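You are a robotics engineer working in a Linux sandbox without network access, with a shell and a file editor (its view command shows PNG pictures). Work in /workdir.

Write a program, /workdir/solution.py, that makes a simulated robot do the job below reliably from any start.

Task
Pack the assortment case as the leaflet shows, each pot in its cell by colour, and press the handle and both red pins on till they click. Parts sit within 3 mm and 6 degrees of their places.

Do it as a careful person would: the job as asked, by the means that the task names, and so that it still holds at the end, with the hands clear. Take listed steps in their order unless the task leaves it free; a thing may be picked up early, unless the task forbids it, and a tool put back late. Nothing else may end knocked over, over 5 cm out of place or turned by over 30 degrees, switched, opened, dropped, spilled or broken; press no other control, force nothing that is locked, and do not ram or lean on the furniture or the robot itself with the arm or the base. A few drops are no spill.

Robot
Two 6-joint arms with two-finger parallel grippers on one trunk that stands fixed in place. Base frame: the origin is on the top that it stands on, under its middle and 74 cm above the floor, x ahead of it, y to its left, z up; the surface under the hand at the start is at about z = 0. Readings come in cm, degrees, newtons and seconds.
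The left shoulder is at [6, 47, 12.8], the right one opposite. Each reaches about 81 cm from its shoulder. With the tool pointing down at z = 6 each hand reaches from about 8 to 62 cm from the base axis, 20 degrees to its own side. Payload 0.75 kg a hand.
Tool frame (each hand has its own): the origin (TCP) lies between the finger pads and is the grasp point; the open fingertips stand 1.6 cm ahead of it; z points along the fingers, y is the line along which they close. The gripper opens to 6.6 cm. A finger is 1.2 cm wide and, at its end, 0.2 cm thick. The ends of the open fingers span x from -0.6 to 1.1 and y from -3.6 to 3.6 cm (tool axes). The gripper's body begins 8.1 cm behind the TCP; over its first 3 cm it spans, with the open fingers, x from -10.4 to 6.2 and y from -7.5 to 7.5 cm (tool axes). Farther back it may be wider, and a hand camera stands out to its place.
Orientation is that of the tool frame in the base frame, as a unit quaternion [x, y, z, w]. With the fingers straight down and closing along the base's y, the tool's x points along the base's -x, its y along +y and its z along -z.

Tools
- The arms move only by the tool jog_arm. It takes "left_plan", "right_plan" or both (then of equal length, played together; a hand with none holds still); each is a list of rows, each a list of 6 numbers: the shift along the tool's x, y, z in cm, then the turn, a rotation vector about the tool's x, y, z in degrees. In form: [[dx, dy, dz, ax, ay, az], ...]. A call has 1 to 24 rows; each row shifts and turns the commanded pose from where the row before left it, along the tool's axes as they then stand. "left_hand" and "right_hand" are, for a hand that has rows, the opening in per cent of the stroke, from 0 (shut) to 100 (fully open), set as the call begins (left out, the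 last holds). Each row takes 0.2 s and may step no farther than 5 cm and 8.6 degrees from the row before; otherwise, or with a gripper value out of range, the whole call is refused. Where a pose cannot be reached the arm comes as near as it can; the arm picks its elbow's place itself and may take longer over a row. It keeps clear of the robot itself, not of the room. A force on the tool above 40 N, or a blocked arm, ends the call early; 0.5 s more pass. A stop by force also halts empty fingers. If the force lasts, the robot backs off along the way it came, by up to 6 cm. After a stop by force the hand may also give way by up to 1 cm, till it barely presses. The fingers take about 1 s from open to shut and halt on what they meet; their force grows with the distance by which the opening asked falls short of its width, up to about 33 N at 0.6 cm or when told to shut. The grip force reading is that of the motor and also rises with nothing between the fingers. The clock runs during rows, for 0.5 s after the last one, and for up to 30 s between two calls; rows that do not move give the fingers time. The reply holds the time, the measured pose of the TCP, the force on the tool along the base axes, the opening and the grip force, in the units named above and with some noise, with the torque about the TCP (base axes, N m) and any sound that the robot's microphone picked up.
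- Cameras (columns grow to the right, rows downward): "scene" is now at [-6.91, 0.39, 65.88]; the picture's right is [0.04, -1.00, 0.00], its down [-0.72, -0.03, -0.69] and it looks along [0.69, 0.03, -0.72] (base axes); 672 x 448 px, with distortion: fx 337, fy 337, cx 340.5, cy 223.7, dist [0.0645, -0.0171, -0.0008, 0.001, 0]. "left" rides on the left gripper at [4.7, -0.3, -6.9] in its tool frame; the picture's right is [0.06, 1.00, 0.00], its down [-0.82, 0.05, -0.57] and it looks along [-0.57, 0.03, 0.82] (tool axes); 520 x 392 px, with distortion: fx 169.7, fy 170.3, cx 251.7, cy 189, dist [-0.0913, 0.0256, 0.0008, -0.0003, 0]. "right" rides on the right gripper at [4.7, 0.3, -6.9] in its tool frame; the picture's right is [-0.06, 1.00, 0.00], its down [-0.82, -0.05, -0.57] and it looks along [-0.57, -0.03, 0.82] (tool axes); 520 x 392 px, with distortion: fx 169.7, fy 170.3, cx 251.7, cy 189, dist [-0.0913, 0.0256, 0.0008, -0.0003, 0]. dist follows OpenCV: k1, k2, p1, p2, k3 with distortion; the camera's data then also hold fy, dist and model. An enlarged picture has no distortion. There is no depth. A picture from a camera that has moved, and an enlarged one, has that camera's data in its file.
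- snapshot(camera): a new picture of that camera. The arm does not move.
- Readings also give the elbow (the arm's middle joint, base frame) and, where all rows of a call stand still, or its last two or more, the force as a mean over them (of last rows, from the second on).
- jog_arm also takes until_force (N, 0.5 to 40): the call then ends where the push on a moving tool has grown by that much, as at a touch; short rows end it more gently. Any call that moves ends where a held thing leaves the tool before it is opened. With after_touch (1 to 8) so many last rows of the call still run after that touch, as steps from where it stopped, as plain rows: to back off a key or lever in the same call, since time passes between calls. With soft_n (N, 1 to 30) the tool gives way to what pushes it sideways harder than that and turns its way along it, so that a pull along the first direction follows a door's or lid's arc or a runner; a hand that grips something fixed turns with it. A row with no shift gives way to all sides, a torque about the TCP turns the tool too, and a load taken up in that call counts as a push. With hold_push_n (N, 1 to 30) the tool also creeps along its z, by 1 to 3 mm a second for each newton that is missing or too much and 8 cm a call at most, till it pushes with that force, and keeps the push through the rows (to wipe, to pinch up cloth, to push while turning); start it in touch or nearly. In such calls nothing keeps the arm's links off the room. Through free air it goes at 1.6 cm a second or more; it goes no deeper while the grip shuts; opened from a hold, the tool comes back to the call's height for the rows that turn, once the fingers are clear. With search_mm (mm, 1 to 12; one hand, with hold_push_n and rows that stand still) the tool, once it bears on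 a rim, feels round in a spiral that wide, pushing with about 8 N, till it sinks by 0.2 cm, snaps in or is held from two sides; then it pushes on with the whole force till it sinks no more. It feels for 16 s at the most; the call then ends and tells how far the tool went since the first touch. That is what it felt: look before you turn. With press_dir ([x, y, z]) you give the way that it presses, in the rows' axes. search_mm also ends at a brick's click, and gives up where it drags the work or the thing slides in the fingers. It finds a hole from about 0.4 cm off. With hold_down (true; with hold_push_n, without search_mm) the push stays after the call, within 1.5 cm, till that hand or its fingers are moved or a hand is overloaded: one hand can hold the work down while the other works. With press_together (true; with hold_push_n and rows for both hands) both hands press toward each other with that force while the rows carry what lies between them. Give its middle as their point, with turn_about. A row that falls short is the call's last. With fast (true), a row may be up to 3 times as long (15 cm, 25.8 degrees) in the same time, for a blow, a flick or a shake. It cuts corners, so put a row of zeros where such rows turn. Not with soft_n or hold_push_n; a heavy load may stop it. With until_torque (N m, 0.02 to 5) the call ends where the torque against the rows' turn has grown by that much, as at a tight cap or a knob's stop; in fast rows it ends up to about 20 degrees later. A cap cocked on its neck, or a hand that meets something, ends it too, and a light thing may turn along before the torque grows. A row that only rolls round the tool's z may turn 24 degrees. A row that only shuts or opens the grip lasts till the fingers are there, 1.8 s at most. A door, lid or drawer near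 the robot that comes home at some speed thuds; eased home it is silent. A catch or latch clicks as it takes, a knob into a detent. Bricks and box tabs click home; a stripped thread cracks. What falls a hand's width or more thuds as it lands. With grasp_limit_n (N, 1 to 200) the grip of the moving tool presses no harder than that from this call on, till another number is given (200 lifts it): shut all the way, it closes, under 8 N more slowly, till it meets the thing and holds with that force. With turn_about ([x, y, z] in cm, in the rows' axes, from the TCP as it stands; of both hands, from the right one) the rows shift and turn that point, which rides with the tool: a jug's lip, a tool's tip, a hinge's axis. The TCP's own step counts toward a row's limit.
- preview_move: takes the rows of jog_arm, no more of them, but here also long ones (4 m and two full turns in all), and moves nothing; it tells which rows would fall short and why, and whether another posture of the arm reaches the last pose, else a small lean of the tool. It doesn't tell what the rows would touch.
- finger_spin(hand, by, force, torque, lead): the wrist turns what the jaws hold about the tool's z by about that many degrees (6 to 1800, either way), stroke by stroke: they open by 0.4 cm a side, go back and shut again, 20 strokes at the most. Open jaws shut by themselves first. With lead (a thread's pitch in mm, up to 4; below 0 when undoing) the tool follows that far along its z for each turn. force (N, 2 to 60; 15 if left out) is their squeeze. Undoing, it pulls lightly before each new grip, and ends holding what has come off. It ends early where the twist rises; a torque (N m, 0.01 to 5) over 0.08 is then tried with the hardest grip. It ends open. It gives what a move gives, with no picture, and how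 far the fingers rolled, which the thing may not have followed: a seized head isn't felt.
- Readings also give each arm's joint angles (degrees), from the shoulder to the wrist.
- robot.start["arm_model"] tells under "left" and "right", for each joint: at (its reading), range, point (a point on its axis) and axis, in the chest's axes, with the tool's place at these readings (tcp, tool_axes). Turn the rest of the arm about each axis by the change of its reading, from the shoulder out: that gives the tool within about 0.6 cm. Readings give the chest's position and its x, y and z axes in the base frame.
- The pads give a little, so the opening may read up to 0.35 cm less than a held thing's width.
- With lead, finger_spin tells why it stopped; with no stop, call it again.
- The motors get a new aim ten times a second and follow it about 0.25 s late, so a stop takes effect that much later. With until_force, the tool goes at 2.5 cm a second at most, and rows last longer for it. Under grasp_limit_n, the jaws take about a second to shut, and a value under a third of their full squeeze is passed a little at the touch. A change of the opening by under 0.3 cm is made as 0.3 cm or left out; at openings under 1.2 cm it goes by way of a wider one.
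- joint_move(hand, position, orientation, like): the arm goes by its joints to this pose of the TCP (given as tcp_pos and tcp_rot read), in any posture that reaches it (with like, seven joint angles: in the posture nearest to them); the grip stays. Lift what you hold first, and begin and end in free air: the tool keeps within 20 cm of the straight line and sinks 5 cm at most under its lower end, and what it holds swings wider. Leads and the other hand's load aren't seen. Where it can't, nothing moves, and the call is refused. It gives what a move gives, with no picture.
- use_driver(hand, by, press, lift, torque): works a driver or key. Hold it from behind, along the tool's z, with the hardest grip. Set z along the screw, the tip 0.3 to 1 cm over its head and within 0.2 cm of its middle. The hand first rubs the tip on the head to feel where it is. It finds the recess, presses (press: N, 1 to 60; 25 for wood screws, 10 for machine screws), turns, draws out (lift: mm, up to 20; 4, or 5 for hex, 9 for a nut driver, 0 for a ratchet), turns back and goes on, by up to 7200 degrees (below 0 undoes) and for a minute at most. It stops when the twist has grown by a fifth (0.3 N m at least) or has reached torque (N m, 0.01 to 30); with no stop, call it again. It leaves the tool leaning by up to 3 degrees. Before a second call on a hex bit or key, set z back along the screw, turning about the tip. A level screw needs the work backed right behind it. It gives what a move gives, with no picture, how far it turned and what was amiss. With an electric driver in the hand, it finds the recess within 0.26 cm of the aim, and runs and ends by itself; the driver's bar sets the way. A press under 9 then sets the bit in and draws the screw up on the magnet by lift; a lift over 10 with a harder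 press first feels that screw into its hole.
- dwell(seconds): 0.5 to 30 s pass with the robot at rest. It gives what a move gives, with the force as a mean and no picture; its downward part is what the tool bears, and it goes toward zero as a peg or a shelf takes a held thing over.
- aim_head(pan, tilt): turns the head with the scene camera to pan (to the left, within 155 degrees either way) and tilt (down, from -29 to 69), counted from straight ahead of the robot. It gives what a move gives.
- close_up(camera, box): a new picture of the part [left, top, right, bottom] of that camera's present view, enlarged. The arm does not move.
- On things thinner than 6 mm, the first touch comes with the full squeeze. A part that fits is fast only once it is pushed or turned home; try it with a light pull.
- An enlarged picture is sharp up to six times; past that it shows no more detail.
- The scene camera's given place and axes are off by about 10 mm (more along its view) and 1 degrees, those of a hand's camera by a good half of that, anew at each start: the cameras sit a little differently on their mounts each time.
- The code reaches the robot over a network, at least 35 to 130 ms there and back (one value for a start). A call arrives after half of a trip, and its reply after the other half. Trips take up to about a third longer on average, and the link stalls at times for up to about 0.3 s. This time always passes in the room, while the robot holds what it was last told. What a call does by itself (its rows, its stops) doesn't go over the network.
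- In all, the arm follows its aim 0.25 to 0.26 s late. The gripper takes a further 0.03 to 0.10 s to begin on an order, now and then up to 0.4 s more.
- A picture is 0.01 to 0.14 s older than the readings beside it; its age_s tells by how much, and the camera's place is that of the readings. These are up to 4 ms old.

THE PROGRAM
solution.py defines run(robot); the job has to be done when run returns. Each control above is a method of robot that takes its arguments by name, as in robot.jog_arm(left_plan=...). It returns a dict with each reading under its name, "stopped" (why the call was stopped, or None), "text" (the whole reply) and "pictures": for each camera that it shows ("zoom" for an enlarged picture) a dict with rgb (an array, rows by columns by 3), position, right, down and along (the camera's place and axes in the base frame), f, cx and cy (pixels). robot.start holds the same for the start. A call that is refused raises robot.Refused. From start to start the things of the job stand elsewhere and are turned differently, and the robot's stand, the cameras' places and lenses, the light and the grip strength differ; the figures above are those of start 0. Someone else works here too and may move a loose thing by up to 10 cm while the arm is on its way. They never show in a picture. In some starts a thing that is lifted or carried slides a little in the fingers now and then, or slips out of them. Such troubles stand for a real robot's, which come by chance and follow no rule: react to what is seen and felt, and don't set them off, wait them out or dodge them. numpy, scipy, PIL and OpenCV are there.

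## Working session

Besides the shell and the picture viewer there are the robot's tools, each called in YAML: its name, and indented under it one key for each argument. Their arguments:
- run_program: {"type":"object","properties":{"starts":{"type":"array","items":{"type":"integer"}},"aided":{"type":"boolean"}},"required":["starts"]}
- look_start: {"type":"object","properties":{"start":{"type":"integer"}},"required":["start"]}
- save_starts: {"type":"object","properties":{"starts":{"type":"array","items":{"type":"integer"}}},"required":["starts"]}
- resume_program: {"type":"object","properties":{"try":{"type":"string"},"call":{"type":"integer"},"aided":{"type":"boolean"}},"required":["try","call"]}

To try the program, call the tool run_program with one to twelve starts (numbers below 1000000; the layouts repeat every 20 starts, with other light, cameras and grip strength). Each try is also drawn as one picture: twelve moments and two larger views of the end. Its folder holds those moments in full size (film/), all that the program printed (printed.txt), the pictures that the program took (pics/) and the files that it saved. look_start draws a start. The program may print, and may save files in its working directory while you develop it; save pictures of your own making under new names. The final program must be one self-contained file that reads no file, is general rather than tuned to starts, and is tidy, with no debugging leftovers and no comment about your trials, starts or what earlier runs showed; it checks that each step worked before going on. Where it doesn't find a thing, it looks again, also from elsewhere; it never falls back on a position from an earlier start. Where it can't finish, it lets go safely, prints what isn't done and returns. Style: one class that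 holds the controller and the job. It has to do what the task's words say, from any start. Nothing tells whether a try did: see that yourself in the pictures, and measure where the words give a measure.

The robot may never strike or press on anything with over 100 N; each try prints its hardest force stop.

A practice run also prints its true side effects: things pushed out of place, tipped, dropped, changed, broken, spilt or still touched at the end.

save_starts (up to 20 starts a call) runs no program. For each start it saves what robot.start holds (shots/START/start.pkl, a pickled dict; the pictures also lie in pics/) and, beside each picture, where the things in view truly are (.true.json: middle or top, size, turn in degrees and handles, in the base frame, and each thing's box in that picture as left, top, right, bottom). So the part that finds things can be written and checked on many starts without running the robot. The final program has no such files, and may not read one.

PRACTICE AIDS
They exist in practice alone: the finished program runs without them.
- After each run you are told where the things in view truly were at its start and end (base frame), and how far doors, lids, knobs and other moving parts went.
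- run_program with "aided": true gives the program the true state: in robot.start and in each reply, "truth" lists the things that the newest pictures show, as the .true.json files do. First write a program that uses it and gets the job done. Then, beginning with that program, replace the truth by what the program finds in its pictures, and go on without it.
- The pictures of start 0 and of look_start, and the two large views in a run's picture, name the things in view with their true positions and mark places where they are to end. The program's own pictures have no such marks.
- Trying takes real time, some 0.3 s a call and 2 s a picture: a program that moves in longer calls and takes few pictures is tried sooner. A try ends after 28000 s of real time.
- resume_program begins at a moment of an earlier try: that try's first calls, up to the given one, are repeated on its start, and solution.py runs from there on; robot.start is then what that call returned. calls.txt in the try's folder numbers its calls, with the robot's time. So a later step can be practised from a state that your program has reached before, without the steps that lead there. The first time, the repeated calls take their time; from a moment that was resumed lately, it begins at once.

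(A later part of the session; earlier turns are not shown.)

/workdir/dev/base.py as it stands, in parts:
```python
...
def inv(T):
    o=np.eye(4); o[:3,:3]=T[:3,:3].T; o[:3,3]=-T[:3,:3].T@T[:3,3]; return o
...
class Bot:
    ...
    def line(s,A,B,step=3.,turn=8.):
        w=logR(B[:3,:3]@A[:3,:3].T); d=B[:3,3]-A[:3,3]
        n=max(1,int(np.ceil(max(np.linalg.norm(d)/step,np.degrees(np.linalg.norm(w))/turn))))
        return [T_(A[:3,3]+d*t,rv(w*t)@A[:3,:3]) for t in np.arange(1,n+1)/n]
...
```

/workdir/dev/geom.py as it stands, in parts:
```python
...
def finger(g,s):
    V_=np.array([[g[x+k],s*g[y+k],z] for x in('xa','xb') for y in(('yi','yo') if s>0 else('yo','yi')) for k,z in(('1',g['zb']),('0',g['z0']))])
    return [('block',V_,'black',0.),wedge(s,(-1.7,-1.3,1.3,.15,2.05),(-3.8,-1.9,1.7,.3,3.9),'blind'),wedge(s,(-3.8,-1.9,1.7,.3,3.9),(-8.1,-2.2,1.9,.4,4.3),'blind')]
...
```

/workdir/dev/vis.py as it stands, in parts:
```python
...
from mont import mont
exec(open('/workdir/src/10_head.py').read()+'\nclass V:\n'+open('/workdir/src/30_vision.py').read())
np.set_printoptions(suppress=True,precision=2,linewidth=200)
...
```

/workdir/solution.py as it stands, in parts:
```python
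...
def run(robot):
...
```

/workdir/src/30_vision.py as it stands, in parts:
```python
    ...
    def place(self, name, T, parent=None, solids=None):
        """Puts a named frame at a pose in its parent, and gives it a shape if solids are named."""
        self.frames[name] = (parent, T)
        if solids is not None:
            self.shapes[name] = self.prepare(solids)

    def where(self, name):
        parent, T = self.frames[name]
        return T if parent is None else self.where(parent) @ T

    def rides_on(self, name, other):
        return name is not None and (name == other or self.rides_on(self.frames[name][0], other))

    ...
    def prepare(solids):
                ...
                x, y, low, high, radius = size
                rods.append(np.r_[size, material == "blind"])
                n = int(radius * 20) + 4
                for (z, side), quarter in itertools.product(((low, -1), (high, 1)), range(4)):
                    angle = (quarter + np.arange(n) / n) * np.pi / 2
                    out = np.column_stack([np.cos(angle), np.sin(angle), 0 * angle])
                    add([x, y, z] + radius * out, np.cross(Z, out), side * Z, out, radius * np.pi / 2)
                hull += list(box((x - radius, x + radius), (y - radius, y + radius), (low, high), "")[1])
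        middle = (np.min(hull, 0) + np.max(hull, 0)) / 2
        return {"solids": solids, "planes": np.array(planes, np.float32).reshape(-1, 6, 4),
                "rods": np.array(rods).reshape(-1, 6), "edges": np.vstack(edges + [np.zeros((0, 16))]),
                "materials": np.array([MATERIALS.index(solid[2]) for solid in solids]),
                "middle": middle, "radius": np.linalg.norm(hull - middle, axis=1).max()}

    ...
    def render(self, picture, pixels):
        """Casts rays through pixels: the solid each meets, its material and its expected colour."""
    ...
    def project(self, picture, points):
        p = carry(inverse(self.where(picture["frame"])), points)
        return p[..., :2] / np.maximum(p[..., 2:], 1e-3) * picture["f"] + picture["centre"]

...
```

View /tmp/a.png

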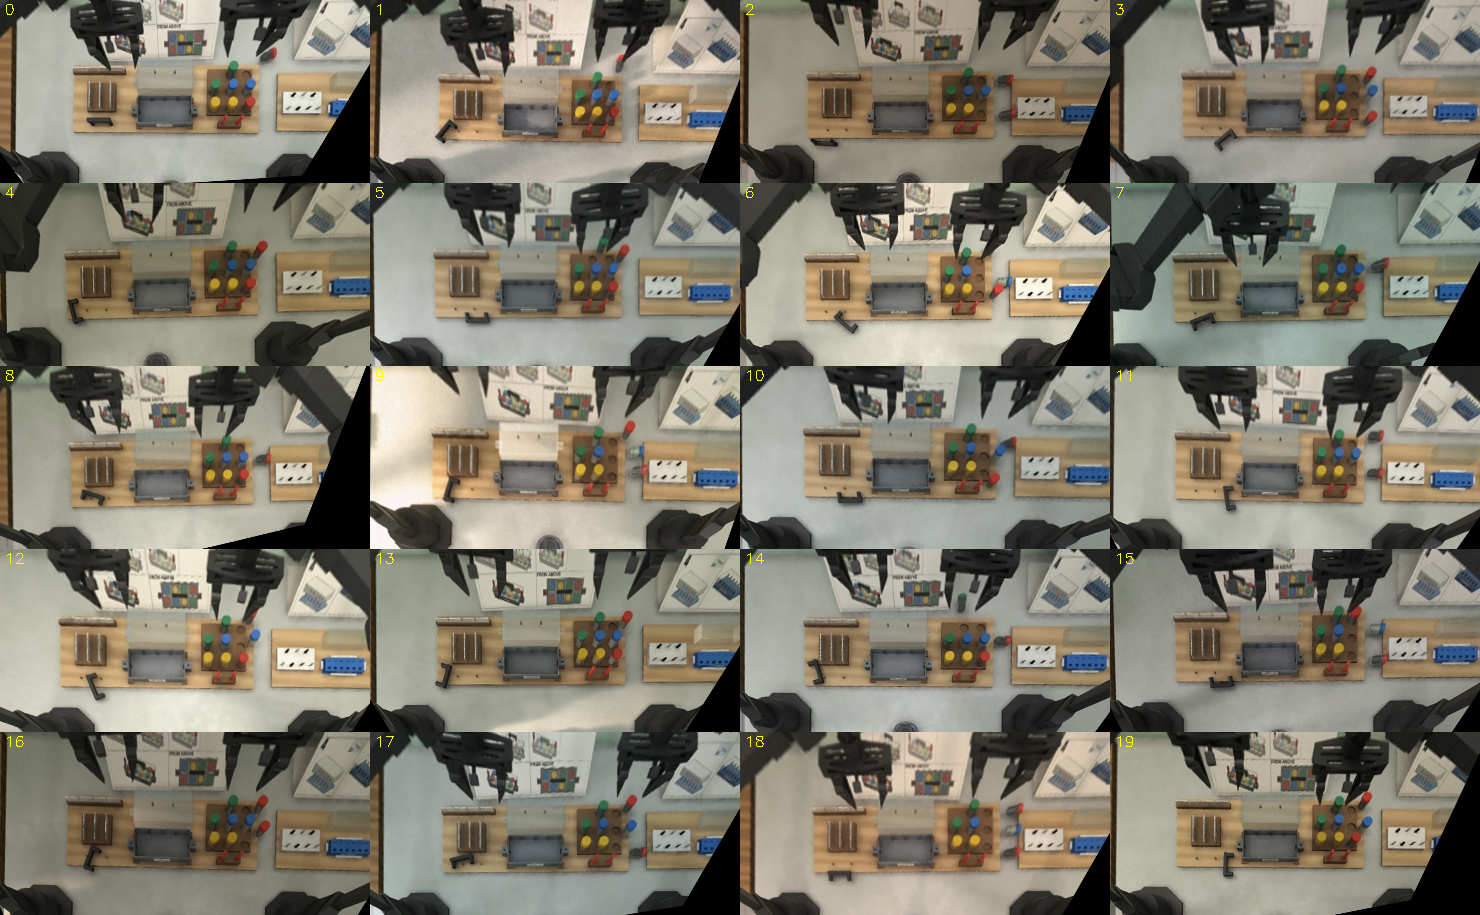

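```bash
cd /workdir; cat > src/10_head.py <<'E'
"""Packs the assortment case: dividers, pots, handle, lid and locking pins.

Lengths are in cm.  Poses are 4x4 matrices in the kit frame, whose origin lies on the table
under the middle of the case, with x toward the leaflet, y to the left and z up.  The program
keeps a model of the kit and of both arms, and fits its edges to every picture that it takes.
"""
import itertools
from collections import namedtuple

import cv2
import numpy as np
from scipy.linalg import block_diag
from scipy.spatial.transform import Rotation

X, Y, Z = np.eye(3)
HANDS = ("left", "right")
SIDES = (-1, 1)


def turn(vector):
    return cv2.Rodrigues(np.asarray(vector, float))[0]


def about(axis, degrees):
    return turn(np.asarray(axis, float) * np.radians(degrees))


def pose(position=(0, 0, 0), rotation=None):
    T = np.eye(4)
    T[:3, 3] = position
    if rotation is not None:
        T[:3, :3] = rotation
    return T


def inverse(T):
    return pose(-T[:3, :3].T @ T[:3, 3], T[:3, :3].T)


def carry(T, points):
    return np.asarray(points, float) @ T[:3, :3].T + T[:3, 3]


def raised(T, height):
    return pose(height * Z) @ T


def nudge(twist):
    return pose(twist[:3], turn(twist[3:]))


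def gap(A, B):
    """The shift and turn, in A's axes, that lead from pose A to pose B."""
    D = inverse(A) @ B
    return np.r_[D[:3, 3], Rotation.from_matrix(D[:3, :3]).as_rotvec()]


def apart(A, B):
    """How far two poses lie apart, in cm and in degrees."""
    twist = gap(A, B)
    return np.linalg.norm(twist[:3]), np.degrees(np.linalg.norm(twist[3:]))


def unit(v):
    v = np.asarray(v, float)
    return v / np.maximum(np.linalg.norm(v, axis=-1, keepdims=True), 1e-12)


def spread(shift, degrees):
    """A square root of a pose's covariance, from standard deviations along and about its axes."""
    return np.diag(np.r_[np.ones(3) * shift, np.radians(np.ones(3) * degrees)])


def widen(root, more):
    return np.linalg.cholesky(root @ root.T + more @ more.T)


def hinge(axis, angle, length):
    """Poses that turn about y or z by the given angles and then step along the new z."""
    T = np.zeros(np.shape(angle) + (4, 4)) + np.eye(4)
    i, j = (2, 0) if axis == 1 else (0, 1)
    T[..., i, i] = T[..., j, j] = np.cos(angle)
    T[..., j, i], T[..., i, j] = np.sin(angle), -np.sin(angle)
    T[..., :3, 3] = length * T[..., :3, 2]
    return T


def box(xs, ys, zs, material, rounding=0.0):
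    corners = list(itertools.product(sorted(xs), sorted(ys), sorted(zs)))
    return "block", np.array(corners, float), material, rounding


def rod(x, y, zs, radius, material, rounding=0.0):
    return "rod", np.array([x, y, *zs, radius], float), material, rounding


def wedge(first, second, side, material):
    """A block between two sections (z, least x, most x, inner y, outer y) of a finger."""
    corners = [(s[i], side * s[j], s[0]) for i in (1, 2) for j in (3, 4) for s in (first, second)]
    return "block", np.array(corners, float), material, 0.0


# Typical colours.  "blind" stands for surfaces whose outline or look is not known well.
COLOURS = {
    "table": (165, 170, 168), "board": (195, 152, 100), "rack": (112, 80, 54),
    "case": (108, 114, 122), "hole": (30, 32, 36), "white": (215, 212, 200),
    "black": (34, 35, 36), "glass": (150, 165, 168), "jar": (85, 85, 80),
    "red": (200, 45, 40), "yellow": (215, 170, 30), "green": (40, 125, 75), "blue": (35, 90, 175),
    "blind": (60, 60, 60),
}
MATERIALS = list(COLOURS)
PALETTE = np.array(list(COLOURS.values()), float)
GLASS, BLIND = MATERIALS.index("glass"), MATERIALS.index("blind")
CAPS = ("red", "yellow", "green", "blue")
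# Turns a step in log colour into brightness and two hue parts; brightness counts for less.
HUE = np.array([[0.14, 0.14, 0.14], [0.707, 0.0, -0.707], [-0.408, 0.816, -0.408]]).T

# The arm.  Joints: waist, shoulder, elbow, forearm roll, wrist bend, tool roll.
JOINT_AXES = (2, 1, 1, 2, 1, 2)
JOINT_LIMITS = np.radians([(-150, -50, 20, -125, 18, -168), (150, 78, 155, 125, 121, 168)])
STIFFNESS = np.degrees([0.6, 4.6, 3.7, 0.3, 1.0, 0.15])   # N m per radian
FRICTION = np.radians([0.25, 0.55, 0.35, 0.2, 0.1, 0.25])  # how far a moving joint trails its command
# Unknowns of an arm's true pose: base, joint offsets, flex per N m, tool, and a part that is local.
ARM_DOUBT = np.r_[1.8, 1.8, 0.4, np.radians([0.5, 0.5, 1.5]), np.radians([1, 1, 1, 2.5, 2.5, 2.5]),
                  np.radians([0.001, 0.08, 0.12, 0.6, 0.6, 0.001]), 0.2, 0.2, 0.2, np.radians([0.5] * 3),
                  np.radians([0.1, 0.12, 0.12, 0.2, 0.2, 0.2])]
DOWN = np.diag([-1.0, 1.0, -1.0])
FULL_OPENING = 6.6
PAD = np.array([0.27, 0.0, 0.8])  # the middle of the fingers' gripping faces, in the tool frame
FINGER = np.array([(1.5, -0.22, 0.78, 0.0, 0.17), (-2.0, -1.6, 1.4, 0.25, 1.8),
                   (-5.0, -3.0, 2.7, 0.35, 2.8), (-8.1, -2.9, 2.2, 0.0, 3.1)])
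HAND_BODY = [box((-3, 6.2), (-7.5, 7.5), (-11.8, -8.1), "blind"), box((-10.4, -3), (-3, 3), (-14.5, -8.1), "blind"),
             box((-3.2, 3.2), (-3.2, 3.2), (-22, -11.8), "blind")]
E
cat > src/20_arm.py <<'E'
    # ------------------------------------------------------------------ kinematics

    def chain(self, hand, q):
        """The frame after each joint, in the base frame, for one row or many rows of joint angles."""
        frames = [pose(self.shoulder[hand])]
        for joint, (axis, length) in enumerate(zip(JOINT_AXES, self.lengths[hand])):
            frames.append(frames[-1] @ hinge(axis, q[..., joint], length))
        return frames[1:]

    def solve(self, hand, T):
        """The joint angles, elbow up and wrist bent forward, for tool poses in the base frame."""
        _, upper, fore, _, _, tool = self.lengths[hand]
        x, y, z = np.moveaxis(T[..., :3, 3] - tool * T[..., :3, 2] - self.shoulder[hand], -1, 0)
        bend = np.arccos(np.clip((x * x + y * y + z * z - upper ** 2 - fore ** 2) / (2 * upper * fore), -1, 1))
        lean = np.arctan2(np.hypot(x, y), z) - np.arctan2(fore * np.sin(bend), upper + fore * np.cos(bend))
        W = np.swapaxes(hinge(2, np.arctan2(y, x), 0) @ hinge(1, lean + bend, 0), -1, -2) @ T
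        return np.stack([np.arctan2(y, x), lean, bend, np.arctan2(W[..., 1, 2], W[..., 0, 2]),
                         np.arccos(np.clip(W[..., 2, 2], -1, 1)), np.arctan2(W[..., 2, 1], -W[..., 2, 0])], -1)

    def torques(self, hand, q, force=None):
        """The joint torques that carry the arm's weight or, given a force, make the pads exert it."""
        frames = self.chain(hand, q)
        elbow, wrist, tool = (frames[k][..., :3, 3] for k in (1, 2, 5))
        loads = [(2, elbow, 8.3 * Z), (3, wrist, 6.4 * Z), (6, (wrist + tool) / 2, 8.3 * Z)]
        if force is not None:
            loads = [(6, tool + frames[5][..., :3, :3] @ PAD, force)]
        result = np.zeros(np.shape(q))
        for joint, pivot in enumerate([self.shoulder[hand]] * 2 + [elbow] + [wrist] * 3):
            for carriers, point, push in loads:
                if joint < carriers:
                    moment = np.cross(point - pivot, push) / 100
                    result[..., joint] += (moment * frames[joint][..., :3, JOINT_AXES[joint]]).sum(-1)
        return result

    def nearness(self, hand, q):
        """How much of the error seen in the hand's last picture still holds at other joint angles."""
        return np.exp(-np.linalg.norm(q - self.last_seen[hand], axis=-1, keepdims=True) / 0.8)

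    def joint_error(self, hand, q, errors):
        return errors[6:12] + errors[12:18] * self.torques(hand, q) + errors[24:] * self.nearness(hand, q)

    def true_chain(self, hand, q, errors=None):
        """Where the elbow, wrist and tool truly are in the kit frame when the joints read q."""
        errors = self.errors[hand] if errors is None else errors
        base = self.where("base") @ nudge(errors[:6])
        frames = self.chain(hand, q + self.joint_error(hand, q, errors))
        return base @ frames[1], base @ frames[2], base @ frames[5] @ nudge(errors[18:24])

    def joints_for(self, hand, T):
        """The joint readings at which the tool truly has the given poses."""
        errors = self.errors[hand]
        base = self.where("base") @ nudge(errors[:6])
        q = true = self.solve(hand, inverse(base) @ np.asarray(T) @ inverse(nudge(errors[18:24])))
        for _ in range(2):
            q = true - self.joint_error(hand, q, errors)
        return q

    def expect(self, hand):
        """How the tool's pose depends on the arm's unknowns, and the covariance that they give it."""
        q, errors, doubt = self.q[hand], self.errors[hand], self.error_doubt[hand]
        fade = np.r_[np.ones(24), np.full(6, self.nearness(hand, q)[0])]
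        errors *= fade
        doubt *= np.outer(fade, fade)
        doubt += np.diag((1 - fade ** 2) * ARM_DOUBT ** 2)
        self.last_seen[hand], T = q, self.where(hand)
        slopes = np.array([gap(T, self.true_chain(hand, q, errors + 1e-5 * e)[2]) for e in np.eye(30)]).T / 1e-5
        return slopes, slopes @ doubt @ slopes.T + spread(0.01, 0.03) ** 2

    def learn(self, hand, slopes, before, after, twist):
        """Kalman update of the arm's unknowns from a picture that moved the tool by a twist."""
        gain = self.error_doubt[hand] @ slopes.T @ np.linalg.inv(before)
        self.errors[hand] += gain @ twist
        self.error_doubt[hand] -= gain @ (before - after) @ gain.T
        self.draw_arm(hand)

    def draw_arm(self, hand):
        for name, T in zip((f"{hand} upper arm", f"{hand} forearm", hand), self.true_chain(hand, self.q[hand])):
            self.place(name, T)
        for side in SIDES:
            self.place(f"{hand} finger {side}", pose(side * self.opening[hand] / 2 * Y), hand)

    # ------------------------------------------------------------------ motion

    def note(self, reply):
        """Takes in the readings of a reply."""
        self.reply = reply
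        for hand in HANDS:
            T = pose(reply[f"{hand}_tcp_pos"], Rotation.from_quat(reply[f"{hand}_tcp_rot"]).as_matrix())
            self.q[hand], self.opening[hand] = self.solve(hand, T), reply[f"{hand}_grip_width"]
            self.draw_arm(hand)

    def lag_terms(self, hand, q, way):
        """A joint trails its command by a constant, by its sag under load and by its friction."""
        return np.stack([np.ones(np.shape(q)), self.torques(hand, q) / STIFFNESS, way * FRICTION], -1)

    def send(self, hand, commands, **options):
        """Plays rows of commanded joint angles.  Returns whether they ran without a stop."""
        poses = [self.command[hand]]
        for T in self.chain(hand, np.array(commands))[5]:
            start, (far, angle) = poses[-1], apart(poses[-1], T)
            count = int(max(far / 4.8, angle / 8.4)) + 1
            poses += [start @ nudge(gap(start, T) * (k + 1) / count) for k in range(count)]
        rows = [(gap(A, B) * np.r_[1, 1, 1, np.degrees([1, 1, 1])]).tolist() for A, B in zip(poses, poses[1:])]
        for first in range(0, len(rows), 24):
            self.note(self.robot.jog_arm(**{f"{hand}_plan": rows[first:first + 24]}, **options))
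            if self.reply["stopped"]:
                self.command[hand], self.in_step[hand] = self.resting_command(hand), False
                return False
        self.command[hand] = poses[-1]
        return True

    def resting_command(self, hand):
        q = self.q[hand]
        return self.chain(hand, q + (self.lag_terms(hand, q, np.zeros(6)) * self.lag[hand]).sum(-1))[5]

    def get_in_step(self, hand):
        """Gives the arm an absolute command, so that later rows start from a known one."""
        T = self.resting_command(hand)
        base_rotation = Rotation.from_matrix(T[:3, :3]).as_quat()
        try:
            self.note(self.robot.joint_move(hand=hand, position=T[:3, 3].tolist(), orientation=base_rotation.tolist(),
                                            like=list(self.reply[f"{hand}_joint angles"])))
            self.command[hand], self.in_step[hand] = T, True
        except self.robot.Refused:
            pass

    def follow(self, hand, path, free=True, **options):
        """Leads the joints along a path, ahead by their lag, which is learnt from moves in free air."""
        path = np.vstack([path, path[-1]])
        held, way, ways = self.q[hand], np.zeros(6), []
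        for q in path:
            moves = np.abs(q - held) > 0.2 * FRICTION
            way, held = np.where(moves, np.sign(q - held), way), np.where(moves, q, held)
            ways.append(way)
        terms = self.lag_terms(hand, path, np.array(ways))
        commands = path + (terms * self.lag[hand]).sum(-1)
        travel = np.minimum(np.linalg.norm(path[-1] - self.q[hand]), 1)
        done = self.send(hand, commands, **options)
        for joint in np.flatnonzero(way) if done and free else ():
            doubt, term = self.lag_doubt[hand][joint], terms[-1, joint]
            doubt[0, 0] += FRICTION[joint] ** 2 * (0.01 + 0.04 * travel)
            gain = doubt @ term / (term @ doubt @ term + (0.2 * FRICTION[joint]) ** 2)
            self.lag[hand][joint] += gain * np.clip(path[-1, joint] - self.q[hand][joint], -0.02, 0.02)
            doubt -= np.outer(gain, term @ doubt)
        return done

    @staticmethod
    def eased(steps):
        """Shares of a way, in about that many rows, that start and end gently."""
        t = np.linspace(0, 1, int(steps * 1.5) + 3)[1:]
        return t * t * (3 - 2 * t)

    def glide(self, hand, T, pace=1.0, **options):
        """Moves the tool in a straight line, at about pace cm a row."""
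        start = self.where(hand)
        far, angle = apart(start, T)
        poses = [start @ nudge(gap(start, T) * share) for share in self.eased(max(far, angle / 3) / pace)]
        return self.follow(hand, self.joints_for(hand, poses), **options)

    def settle(self, hand, T, tolerance=0.05):
        """Corrects the joints till the tool is within a tolerance of a pose."""
        for _ in range(8):
            far, angle = apart(self.where(hand), T)
            if far < tolerance and angle < 5 * tolerance:
                return
            self.follow(hand, [self.joints_for(hand, T)])
            tolerance *= 1.08

    def grip(self, hand, opening):
        share = float(np.clip(opening / FULL_OPENING, 0, 1))
        self.note(self.robot.jog_arm(**{f"{hand}_plan": [[0.0] * 6], f"{hand}_hand": 100 * share}))
E
python3 - <<'E'
import pickle
D=pickle.load(open('/workdir/runs/005_start1/data.pkl','rb'))
seen=set()
for l in D['log']:
    if l['tag'] not in seen: seen.add(l['tag']); print(l['tag'], list(l['r'].keys()) if len(seen)==2 else '')
print(D['log'][3]['r']['text'])
E
cat dev/t4.py | head -30; grep -n joint_move runs/*/calls.txt | head
```

```text
start 
jm ['stopped', 'text', 't', 'left_tcp_pos', 'left_tcp_rot', 'left_force', 'left_moment', 'left_grip_width', 'left_gripper_force', 'left_joint angles', 'left_elbow', 'right_tcp_pos', 'right_tcp_rot', 'right_force', 'right_moment', 'right_grip_width', 'right_gripper_force', 'right_joint angles', 'right_elbow', 'chest position', 'chest axes', 'head pan, tilt']
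ramp 
away 
plain 
d1 
d2 
d3 
t: 3.6
left_tcp_pos: [30.88, 15.91, 12.9]
left_tcp_rot: [0.003, 1.0, 0.011, -0.008]
left_force: [5.4, -6.0, 0.3]
left_mean force: [4.54, -6.39, 0.58]
left_moment: [0.05, 0.04, -0.04]
left_grip_width: 6.6
left_gripper_force: 0.0
left_joint angles: [51.3, 10.8, 0.0, 95.1, 0.0, 75.5, 51.0]
left_elbow: [13.2, 37.98, 41.11]
right_tcp_pos: [31.0, -14.15, 13.6]
right_tcp_rot: [-0.001, 1.0, -0.004, -0.005]
right_force: [1.3, 0.0, 2.4]
right_mean force: [0.74, 0.43, 1.94]
right_moment: [-0.05, 0.06, 0.09]
right_grip_width: 6.6
right_gripper_force: 0.1
right_joint angles: [52.6, 12.7, 0.0, 91.1, 0.2, 76.9, 52.5]
right_elbow: [13.49, -37.09, 40.79]
left joints allow a turn about the tool's z of: [220.0, -120.0]
right joints allow a turn about the tool's z of: [120.0, -220.0]
chest position: [-0.01, -0.0, 12.8]
chest axes: [[1.0, 0.0, 0.0], [0.0, 1.0, 0.0], [0.0, 0.0, 1.0]]
head pan, tilt: [10.0, 58.3]
import sys,glob; sys.path.insert(0,'/workdir/dev')
from base import *
np.set_printoptions(suppress=True,precision=2,linewidth=200)
d=pickle.load(open(glob.glob('/workdir/runs/005*/data.pkl')[0],'rb'))
im=np.full((900,1500,3),255,np.uint8)
for hi,h in enumerate(('left','right')):
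    k=Kin(d['start'],h); D={}
    for L in d['log'][2:]:
        r=L['r']; q=np.radians(np.array(r[h+'_joint angles'])[k.k]); T=readT(r,h)
        qc,_=k.ik(L['cmd'][h],q); qr,_=k.ik(T,q); J=k.fk(q,True)[1]
        tau=J[:3].T@np.array(r.get(h+'_mean force',r[h+'_force']))/100+J[3:].T@r[h+'_moment']
        D.setdefault(L['tag'],[]).append(np.r_[np.degrees(qc),np.degrees(qr),tau,T[:3,3]-L['cmd'][h][:3,3]])
    D={a:np.array(b) for a,b in D.items()}
    print(h,'jm lag',D['jm'][0,:6]-D['jm'][0,6:12])
    for t in('plain','d1','d2','d3'): print(t,'lag mean',(D[t][:,:6]-D[t][:,6:12]).mean(0),'sd',(D[t][:,:6]-D[t][:,6:12]).std(0),'pos',D[t][:,18:].mean(0),D[t][:,18:].std(0))
    R=D['ramp']; A=np.vstack([R,D['plain'],D['away']])
    for j in range(6):
        lag=A[:,j]-A[:,6+j]; c=np.polyfit(lag,A[:,12+j],1); print(' j',j,'Nm/deg',c,'res',np.std(A[:,12+j]-np.polyval(c,lag)).round(2))
        x0,y0=125+250*j,225+450*hi
        pts=np.c_[x0+(R[:,j]-R[0,j])*55,y0-(R[:,j]-R[:,6+j])*150].astype(np.int32)
        cv2.polylines(im,[pts],False,(200,0,0),1)
        for p in pts: cv2.circle(im,tuple(int(a) for a in p),2,(0,0,0),-1)
        for y in(-1,-.5,0,.5,1): cv2.line(im,(x0-120,int(y0-y*150)),(x0+120,int(y0-y*150)),(180,180,180),1)
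cv2.imwrite('/tmp/a.png',im)
runs/005_start1/calls.txt:1:1 1.3 s joint_move
runs/005_start1/calls.txt:2:2 2.4 s joint_move
```

```bash
cd /workdir; cat > src/15_kit.py <<'E'

# The kit.  Long parts have their length along their own y, and every part has its foot at z = 0.
FLOOR, CELL = 1.15, 4.9
BOARD = [box((-7.2, 18.8), (-36, 36), (0, 0.9), "board"), box((14.9, 16.7), (15.25, 35.75), (0.9, 2), "rack"),
         box((0.4, 11.2), (19, 30), (0.9, 2), "rack"), box((-0.8, 16.4), (-32.9, -16.1), (0.9, 1.8), "rack"),
         box((-5.8, -3.6), (-28.75, -20.25), (0.9, 3), "rack")]
CASE = [box((-5.1, 5.1), (-10, 10), (0.9, FLOOR), "case")]
for s in SIDES:
    BOARD += [box((t * 3.9, t * 6.1), (s * 10.2, s * 11), (0.9, 1.5), "rack", 0.08) for t in SIDES]
    BOARD += [box((-6.1, -5.3), (s * 8.8, s * 10.2), (0.9, 1.5), "rack", 0.08)]
    CASE += [box((s * 5.2, s * 4.92), (-10.1, 10.1), (0.9, 3.9), "case", 0.1),
             box((-5.2, 5.2), (s * 10.1, s * 9.82), (0.9, 3.9), "case", 0.1),
             box((-1.3, 1.3), (s * 10.1, s * 12.5), (0.9, 3.3), "case"), rod(0, s * 11.4, (3.28, 3.305), 0.33, "hole")]
    CASE += [box((t * 0.3, t * 0.45), (s * 9.82, s * 9.42), (1, 3.6), "case") for t in SIDES]
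    CASE += [box((s * 4.92, s * 4.52), (y + t * 0.3, y + t * 0.45), (1, 3.6), "case")
             for t in SIDES for y in (-CELL, 0, CELL)]
ACROSS = about(Z, 90)
POCKETS = [pose((x, y, 1.1)) for x in (1.4, 7.8, 14.2) for y in (-18.3, -24.5, -30.7)]

Grasp = namedtuple("Grasp", "pose width cost")
Kind = namedtuple("Kind", "solids colour turns grasps homes rests")


def grasps(closing, points, pitches, width, cost=0.0):
    """Tool poses on a part: the pads at each point, closing along x or z, pitched about that line."""
    square = ACROSS @ DOWN if closing is X else np.column_stack([-Y, Z, -X])
    return [Grasp(pose(point, about(closing, pitch) @ square @ about(Z, flip)) @ pose(-PAD), width,
                  cost + 0.1 * abs(point[1])) for point in points for pitch in pitches for flip in (0, 180)]


def divider(length, notches, solid, notched, offsets, homes):
    ends = [-length / 2] + [y + s * 0.24 for y in notches for s in SIDES] + [length / 2]
    solids = [box((-0.15, 0.15), (ends[0], ends[-1]), solid, "white")]
    solids += [box((-0.15, 0.15), ys, notched, "white") for ys in zip(ends[::2], ends[1::2])]
    upright = grasps(X, [(0, y, 1.95) for y in offsets], range(-36, 37, 12), 0.3)
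    return Kind(solids, "white", 2, upright, homes, [pose(0.15 * Z, about(Y, 90))])


def pot(colour):
    solids = [rod(0, 0, (3.7, 5), 1.65, colour, 0.06), rod(0, 0, (0, 3.7), 1.5, "jar")]
    holds = grasps(X, [(0, 0, 4.35)], (0, 10, 20, 30, 40, 50, 60), 3.3)
    return Kind(solids, colour, 24, holds, POCKETS, [pose(), pose(1.55 * Z, about(Y, 88)), pose(5 * Z, DOWN)])


KINDS = {
    "long divider": divider(19.5, (-CELL, 0, CELL), (0, 1.2), (1.2, 2.4), (0, 2.45), [pose((15.8, 25.5, 1.1))]),
    "short divider": divider(9.7, (0,), (1.2, 2.4), (0, 1.2), (2, 3),
                             [pose((5.8, y, 1.1), ACROSS) for y in (20.5, 24.5, 28.5)]),
    **{f"{colour} pot": pot(colour) for colour in CAPS},
    "handle": Kind(
        [box((-0.8, 0.8), (-4.5, 4.5), (2.2, 3.6), "black", 0.25)] + [
            rod(0, s * 3.6, (0, 2.2), 0.78, "black") for s in SIDES], "black", 2,
        grasps(X, [(0, 0, 2.9)], range(0, 41, 10), 1.6),
        [pose((-4.2, 24.5, 0.9))], [pose(), pose(0.8 * Z, about(Y, 90)), pose(3.6 * Z, DOWN)]),
    "lid": Kind(
        [box((-5.55, 5.55), (-10.45, 10.45), (0, 3.6), "glass", 0.1)] + [solid for s in SIDES for solid in (
            rod(0, s * 3.6, (3.6, 4.5), 0.4, "case", 0.06), box((-1.3, 1.3), (s * 10.45, s * 12.5), (0, 0.5), "glass"))],
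        "glass", 2, grasps(X, [(0, 0, 6.5)], range(0, 41, 10), 1.6), [pose((12.8, 0, 0.9))], [pose()]),
    "pin": Kind(
        [rod(0, 0, (2.35, 6.4), 0.6, "red", 0.15), rod(0, 0, (1.9, 2.35), 0.75, "red"), rod(0, 0, (0, 1.9), 0.3, "red")],
        "red", 24, grasps(X, [(0, 0, 5.3)], range(0, 51, 10), 1.2),
        [pose((-4.7, y, 1.2)) for y in (-21.7, -27.3)], [pose(0.65 * Z, about(Y, 90))]),
}


class Trouble(Exception):
    """A step did not go as it should."""


class Packer:
    """The controller of both arms, and the packing job."""

    def __init__(self, robot):
        self.robot, self.random = robot, np.random.default_rng(0)
        self.frames, self.shapes, self.doubt, self.parts, self.lenses = {}, {}, {}, {}, {}
        self.shoulder, self.lengths, self.q, self.opening = {}, {}, {}, {}
        self.errors = {hand: np.zeros(30) for hand in HANDS}
        self.error_doubt = {hand: np.diag(ARM_DOUBT ** 2) for hand in HANDS}
        self.last_seen = {hand: np.zeros(6) for hand in HANDS}
        self.lag = {hand: np.tile([0.0, 0.55, 1.0], (6, 1)) for hand in HANDS}
        self.lag_doubt = {hand: np.array([np.diag([0.4 * f, 0.2, 0.3]) ** 2 for f in FRICTION]) for hand in HANDS}
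        self.held = dict.fromkeys(HANDS)
        self.place("base", pose())
        self.place("table", pose(), None, [box((-100, 100), (-200, 200), (-5, 0), "table")])
        for hand in HANDS:
            self.build_arm(hand)
        self.note(robot.start)
        self.command = {hand: self.resting_command(hand) for hand in HANDS}
        self.in_step = dict.fromkeys(HANDS, False)
        for camera, view in robot.start["pictures"].items():
            self.lenses[camera] = view["f"], np.array([view["cx"], view["cy"]]), np.array(view["rgb"].shape[1::-1])
        self.mount = {hand: inverse(self.where(hand)) @ self.camera_pose(robot.start["pictures"][hand]) for hand in HANDS}
        for hand in HANDS:
            self.place(f"{hand} camera", self.mount[hand], hand, [box((-1, 1), (-1, 1), (-2, 0.2), "blind")])

    def build_arm(self, hand):
        model = self.robot.start["arm_model"][hand]
        points = np.array([model["point"][k] for k in (1, 3, 5)] + [model["tcp"]])
        upper, fore, tool = np.linalg.norm(np.diff(points, axis=0), axis=1)
        self.lengths[hand] = 0, upper, fore, 0, 0, tool
        self.shoulder[hand] = points[0] + self.robot.start["chest position"][2] * Z
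        self.place(f"{hand} stand", pose(self.shoulder[hand] * (1, 1, 0)), "base",
                   [rod(0, 0, (0, 3), 13, "blind"), rod(0, 0, (3, 18), 8.5, "blind")])
        self.place(f"{hand} upper arm", pose(), None, [rod(-2, 0, (-upper, 3), 6, "blind")])
        self.place(f"{hand} forearm", pose(), None, [rod(0, 0, (-fore, 2), 3.8, "blind")])
        self.place(hand, pose(), None, HAND_BODY)
        for side in SIDES:
            self.place(f"{hand} finger {side}", pose(), hand, [
                wedge(FINGER[0], FINGER[1], side, "black"),
                wedge((-1.7, -1.5, 1.4, 0.15, 2.0), (-3.8, -2.6, 2.2, 0.3, 3.6), side, "blind"),
                wedge((-3.8, -2.6, 2.2, 0.3, 3.6), (-8.1, -3.0, 2.4, 0.3, 3.8), side, "blind")])

E
cat > src/40_look.py <<'E'

    # ------------------------------------------------------------------ looking

    @staticmethod
    def camera_pose(view):
        axes = Rotation.from_matrix(np.array([view["right"], view["down"], view["along"]]).T)
        return pose(view["position"], axes.as_matrix())

    def picture(self, camera, point=None, width=20.0):
        """A new picture without distortion; given a point, an enlarged one of that width around it."""
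        frame, (f, centre, size) = f"{camera} camera", self.lenses[camera]
        if point is None:
            view = self.robot.snapshot(camera=camera)["pictures"][camera]
        else:
            p = carry(inverse(self.where(frame)), point)
            half = size * np.clip(f * width / max(p[2], 1) / size[0], 1 / 6, 1) / 2
            middle = np.clip(p[:2] / max(p[2], 1) * f + centre, half, size - half)
            corners = np.r_[middle - half, middle + half].round().astype(int).tolist()
            view = self.robot.close_up(camera=camera, box=corners)["pictures"]["zoom"]
        rgb = np.ascontiguousarray(view["rgb"])
        if view.get("dist") is not None:
            lens = np.array([[view["f"], 0, view["cx"]], [0, view["fy"], view["cy"]], [0, 0, 1]])
            plain = np.array([[view["f"], 0, view["cx"]], [0, view["f"], view["cy"]], [0, 0, 1]])
            rgb = cv2.undistort(rgb, lens, np.array(view["dist"], float), None, plain)
        return {"rgb": rgb.astype(np.float32), "f": view["f"], "centre": np.array([view["cx"], view["cy"]]),
                "frame": frame, "read": self.camera_pose(view)}

    def flatten(self, picture, T, xs, ys):
        """Samples a picture on a grid in the x-y plane of a pose."""
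        grid = np.stack([*np.meshgrid(xs, ys, indexing="ij"), np.zeros((len(xs), len(ys)))], -1)
        pixels = self.project(picture, carry(T, grid)).astype(np.float32)
        return cv2.remap(picture["rgb"], pixels, None, cv2.INTER_LINEAR, borderMode=cv2.BORDER_REPLICATE)

    def landmarks(self):
        """The shapes whose places are known well enough to steer by."""
        sure = [name for name, kind in self.parts.items() if kind != "lid" and name in self.doubt
                and np.linalg.norm(self.doubt[name][:3]) < 0.2 and not any(self.rides_on(name, h) for h in HANDS)]
        return ["board", "case"] + sure

    @staticmethod
    def share(match, names):
        found = sum(match[name][1] for name in names)
        return found / max(sum(match[name][1] / match[name][0] for name in names if match[name][0]), 60)

    def look(self, hand, parts=(), scene=False):
        """Fits the hand and some parts to the hand's picture, and to the scene camera's if asked.

        Returns for each of these parts the share and count of its edge points that were seen.
        """
        pictures = [self.picture(hand)]
        self.q[hand] = self.solve(hand, pictures[0]["read"] @ inverse(self.mount[hand]))
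        self.draw_arm(hand)
        if scene:
            pictures.append(self.picture("scene", self.middle(parts[0]), 2 * self.shapes[parts[0]]["radius"] + 12))
        slopes, before = self.expect(hand)
        marks = [name for name in self.landmarks() if name not in parts]
        frames, start = dict(self.frames), self.where(hand)
        for slack, tries in ((1, 24), (9, 100)):
            free = {hand: np.linalg.cholesky(before * slack), "case": self.doubt["case"]}
            free.update({name: self.doubt[name] for name in parts})
            tries = 100 if np.linalg.norm(free[hand][:3]) > 1 else tries
            roots, match = self.fit(pictures, marks + list(parts), free, tries)
            if self.share(match, marks) > 0.45:
                self.error_doubt[hand] *= slack
                self.learn(hand, slopes, before * slack, roots[hand] @ roots[hand].T, gap(start, self.where(hand)))
                break
            self.frames = dict(frames)
        else:
            self.error_doubt[hand][24:, 24:] += np.diag(ARM_DOUBT[24:] ** 2)
            free = {name: self.doubt[name] for name in parts}
            roots, match = self.fit(pictures, list(parts), free) if parts else ({}, {})
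        for name in parts:
            self.doubt[name] = widen(roots[name], spread(0.03, 0.2))
        return match

    def middle(self, name):
        return carry(self.where(name), self.shapes[name]["middle"])

    def add_part(self, kind, T, doubt):
        name = next(name for name in (f"{kind} {k}" for k in itertools.count(1)) if name not in self.parts)
        self.parts[name], self.doubt[name] = kind, doubt
        self.place(name, T, None, KINDS[kind].solids)
        return name

    def drop_part(self, name):
        for table in (self.parts, self.doubt, self.frames, self.shapes):
            table.pop(name)

    # ------------------------------------------------------------------ finding the kit

    def find_kit(self):
        """Matches a drawing of the board to the scene picture, and sets the kit frame on it."""
        self.place("board", pose(), None, BOARD)
        self.place("case", pose(), None, CASE)
        self.place("lid", KINDS["lid"].homes[0], None, KINDS["lid"].solids)
        self.doubt["case"] = spread((0.06, 0.06, 0.01), (0.05, 0.05, 0.3))
        arms = {name: self.shapes.pop(name) for name in list(self.shapes) if name.startswith(HANDS)}
        self.place("overhead", pose((6, 0, 1000), np.column_stack([Y, X, -Z])))
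        rows, columns = np.mgrid[:64, :156]
        overhead = {"frame": "overhead", "f": 2000, "centre": np.array([78, 32])}
        drawing = self.render(overhead, np.column_stack([columns.ravel(), rows.ravel()]))[2].reshape(64, 156, 3)
        self.shapes.pop("lid")
        self.shapes.update(arms)
        picture, best = self.picture("scene"), (-1, None)
        self.place("scene camera", picture["read"], "base")
        for yaw in range(-24, 25, 2):
            T, xs, ys = pose(1.2 * Z, about(Z, yaw)), np.arange(0, 75, 0.5), np.arange(-75, 75, 0.5)
            flat = self.flatten(picture, self.where("base") @ T, xs, ys)
            scores = cv2.matchTemplate(*(np.float32(np.log(im + 12) @ HUE) for im in (flat, drawing)), cv2.TM_CCOEFF_NORMED)
            _, score, _, (j, i) = cv2.minMaxLoc(scores)
            best = max(best, (score, T @ pose((xs[i + 20], ys[j + 78], -1.2))), key=lambda pair: pair[0])
        self.place("base", inverse(best[1]))
        self.note(self.reply)
        _, match = self.fit([picture], ["board", "case"], {"scene camera": spread(1.5, 1.2)}, 100)
        if best[0] < 0.4 or self.share(match, ["board", "case"]) < 0.3:
            raise Trouble("the kit is not in sight")

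    def overview(self):
        """Enlarged scene pictures of the whole work area."""
        return [self.picture("scene", (4, y, 0), 62) for y in (27, -27)]

    def sharpen_scene_camera(self):
        pictures = [self.picture("scene", (6, y, 2), 40) for y in (24, 0, -24)]
        free = {"scene camera": spread(0.7, 0.6), "case": self.doubt["case"]}
        self.fit(pictures, ["board", "case"], free, 60)
        return pictures

    def find_camera_mount(self, hand):
        """Finds where the hand's camera truly sits, from the fingers' edges at two openings."""
        camera, doubt = f"{hand} camera", spread(0.6, 0.5)
        for opening in (FULL_OPENING, 2.5):
            self.grip(hand, opening)
            fingers = [f"{hand} finger {side}" for side in SIDES]
            picture = self.picture(hand, carry(self.where(hand), PAD), 16)
            doubt = widen(self.fit([picture], fingers, {camera: doubt}, 60)[0][camera], spread(0.02, 0.05))
E
cat > src/50_plan.py <<'E'

    # ------------------------------------------------------------------ keeping clear, and choosing grasps

    @staticmethod
    def hand_balls(opening):
        """Points on a hand, each with the room that it should keep: none at the fingertips."""
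        balls = [(4.9, 0, -7.2, 1.8), (0, 0, -14, 5), (0, 0, -20, 5), (-7.5, 0, -12, 4.5)]
        for z in (1.5, 1.1, 0.7, 0.3, -0.2, -0.8, -1.5, -2.3, -3.2, -4.2, -5.2, -6.5):
            low, high, inner, outer = (np.interp(-z, -FINGER[:, 0], FINGER[:, k]) for k in range(1, 5))
            balls += [(x, side * (opening / 2 + y), z, 0.04 * (1.5 - z))
                      for x in np.linspace(low, high, 4) for y in (inner, outer) for side in SIDES]
        balls += [(x, y, z, 1.3) for x in np.linspace(-2.4, 5.4, 5) for y in np.linspace(-7, 7, 8) for z in (-8.8, -11)]
        balls += [(x, y, -8.8, 1.3) for x in (-4.3, -6.2, -8, -9.8) for y in (-2.4, 0, 2.4)]
        return np.array(balls)

    def distance(self, points, ignore=()):
        """How far points lie from the nearest solid, up to about 6 cm; negative inside one."""
        result = np.full(len(points), 6.0)
        for name, shape in self.shapes.items():
            if any(self.rides_on(name, other) for other in ignore):
                continue
            local = carry(inverse(self.where(name)), points).astype(np.float32)
            near = np.flatnonzero((np.abs(local - shape["middle"]) < shape["half"] + 6).all(1))
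            local, planes, rods = local[near].T, shape["planes"], shape["rods"][:, :, None]
            blocks = (planes[:, :, :3] @ local - planes[:, :, 3:]).max(1)
            radial = np.hypot(local[0] - rods[:, 0], local[1] - rods[:, 1]) - rods[:, 4]
            rounds = np.maximum(radial, np.maximum(rods[:, 2] - local[2], local[2] - rods[:, 3]))
            result[near] = np.minimum(result[near], np.vstack([blocks, rounds]).min(0))
        return result

    def clearance(self, hand, q, opening, ignore=(), load=None):
        """The room left around the hand, its forearm and its load, for each row of joint angles."""
        balls = self.hand_balls(opening)
        for name in self.shapes:
            if load and self.rides_on(name, load):
                edges = self.shapes[name]["edges"][::6, :3]
                points = carry(inverse(self.where(hand)) @ self.where(name), edges)
                balls = np.vstack([balls, np.column_stack([points, np.zeros(len(points))])])
        elbow, wrist, tool = self.true_chain(hand, q)
        points = balls[:, :3] @ np.swapaxes(tool[:, :3, :3], 1, 2) + tool[:, None, :3, 3]
        forearm = np.linspace(elbow[:, :3, 3], wrist[:, :3, 3], 7, axis=1)
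        points, room = np.concatenate([points, forearm], 1), np.r_[balls[:, 3], np.full(7, 5.0)]
        own = [hand, f"{hand} forearm", f"{hand} upper arm"]
        return (self.distance(points.reshape(-1, 3), own + list(ignore)).reshape(len(q), -1) - room).min(1)

    def strain(self, hand, T):
        """What it costs an arm to take each of some poses: more near its limits, and inf beyond."""
        q = self.joints_for(hand, T)
        margin = np.degrees(np.minimum(q - JOINT_LIMITS[0], JOINT_LIMITS[1] - q))
        cost = 0.5 * np.exp(-np.maximum(margin, 0) / 8).sum(-1) + 0.08 * q[..., 3] ** 2 + 0.02 * q[..., 5] ** 2
        return np.where(margin.min(-1) > 0, cost, np.inf)

    def site_costs(self, hand, T, holds, turns, rise, gape, ignore):
        """For each grasp, its best tool pose on a part at pose T, and the cost of that pose."""
        spins = hinge(2, np.arange(turns) * 2 * np.pi / turns, 0)
        poses = T @ spins @ np.array([hold.pose for hold in holds])[:, None]
        tilt = np.degrees(np.arccos(np.clip(-poses[..., 2, 2], -1, 1)))
        cost = self.strain(hand, poses) + self.strain(hand, raised(poses, rise)) + (tilt / 30) ** 2
        cost[tilt > 65] = np.inf
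        for k, hold in enumerate(holds):
            fit = np.flatnonzero(cost[k] < cost[k].min() + 2)
            if len(fit):
                room = self.clearance(hand, self.joints_for(hand, poses[k, fit]), hold.width + gape, ignore)
                extra = np.full(turns, np.inf)
                extra[fit] = np.where(room > 0, 3 * np.maximum(1 - room, 0) ** 2, np.inf)
                cost[k] += extra
        return poses[np.arange(len(holds)), cost.argmin(1)], cost.min(1)

    def travel(self, hand, T, opening=None):
        """Takes the tool to a pose by its joints, lifting the arm on the way as far as it takes."""
        if not self.in_step[hand]:
            self.get_in_step(hand)
        start, goal = self.q[hand], self.joints_for(hand, T)
        if opening is not None and abs(opening - self.opening[hand]) > 0.15:
            self.grip(hand, opening)
        share = self.eased(max(np.degrees(np.abs(goal - start) * (1.5, 1.5, 1.2, 1, 1, 1)).max() / 5, 4))
        level, best = start + np.outer(share, goal - start), (-np.inf, None)
        for lift in np.radians([0, 2, 4, 7, 11, 16, 24]):
            path = level
            if lift:
                up = np.outer(self.eased(np.degrees(lift) / 2), -lift * np.eye(6)[1])
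                path = np.vstack([start + up, level + up[-1], goal + up[-1] - up])
            room = self.clearance(hand, np.vstack([start, path]), self.opening[hand], load=self.held[hand])
            way = np.r_[0, np.cumsum(np.linalg.norm(np.diff(np.vstack([start, path]), axis=0), axis=1))]
            wanted = np.minimum(np.minimum(room[0] + 3 * way, room[-1] + 3 * (way[-1] - way)) - 0.15, 0.9)
            best = max(best, ((room - wanted).min(), path), key=lambda pair: pair[0])
            if best[0] >= 0:
                break
        if best[0] < -0.8:
            raise Trouble("there is no clear way for the arm")
        if not self.follow(hand, best[1]):
            raise Trouble("the arm met something on its way")

    def rest_pose(self, hand):
        side = np.sign(self.shoulder[hand][1])
        return self.where("base") @ pose((8, side * 25, 20), about(Z, -side * 85) @ DOWN)

    def park(self, hand):
        """Folds an arm back, out of the other's way and out of the scene camera's view of the kit."""
        if apart(self.where(hand), self.rest_pose(hand))[0] > 3:
            self.travel(hand, self.rest_pose(hand))
E
python3 - <<'E'
import re
p='/workdir/src/30_vision.py'; s=open(p).read()
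s=s.replace('''        middle = (np.min(hull, 0) + np.max(hull, 0)) / 2
''','''        middle, half = (np.max(hull, 0) + np.min(hull, 0)) / 2, np.ptp(hull, axis=0) / 2
''').replace('''"middle": middle, "radius"''','''"middle": middle, "half": half, "radius"''')
s='\n'+s if not s.startswith('\n') else s
open(p,'w').write(s)
E
cat > build.sh <<'E'
#!/bin/bash
# build.sh final | build.sh <dev file with run()>
cd /workdir
cat src/[1-8]*.py > dev/packer.py
if [ "$1" = final ]; then cat src/[1-9]*.py > solution.py; else cat dev/packer.py dev/hooks.py dev/$1.py > solution.py; fi
python3 -c "import ast;ast.parse(open('/workdir/solution.py').read())" && wc -l solution.py
E
chmod +x build.sh
```

```text
(no output)
```

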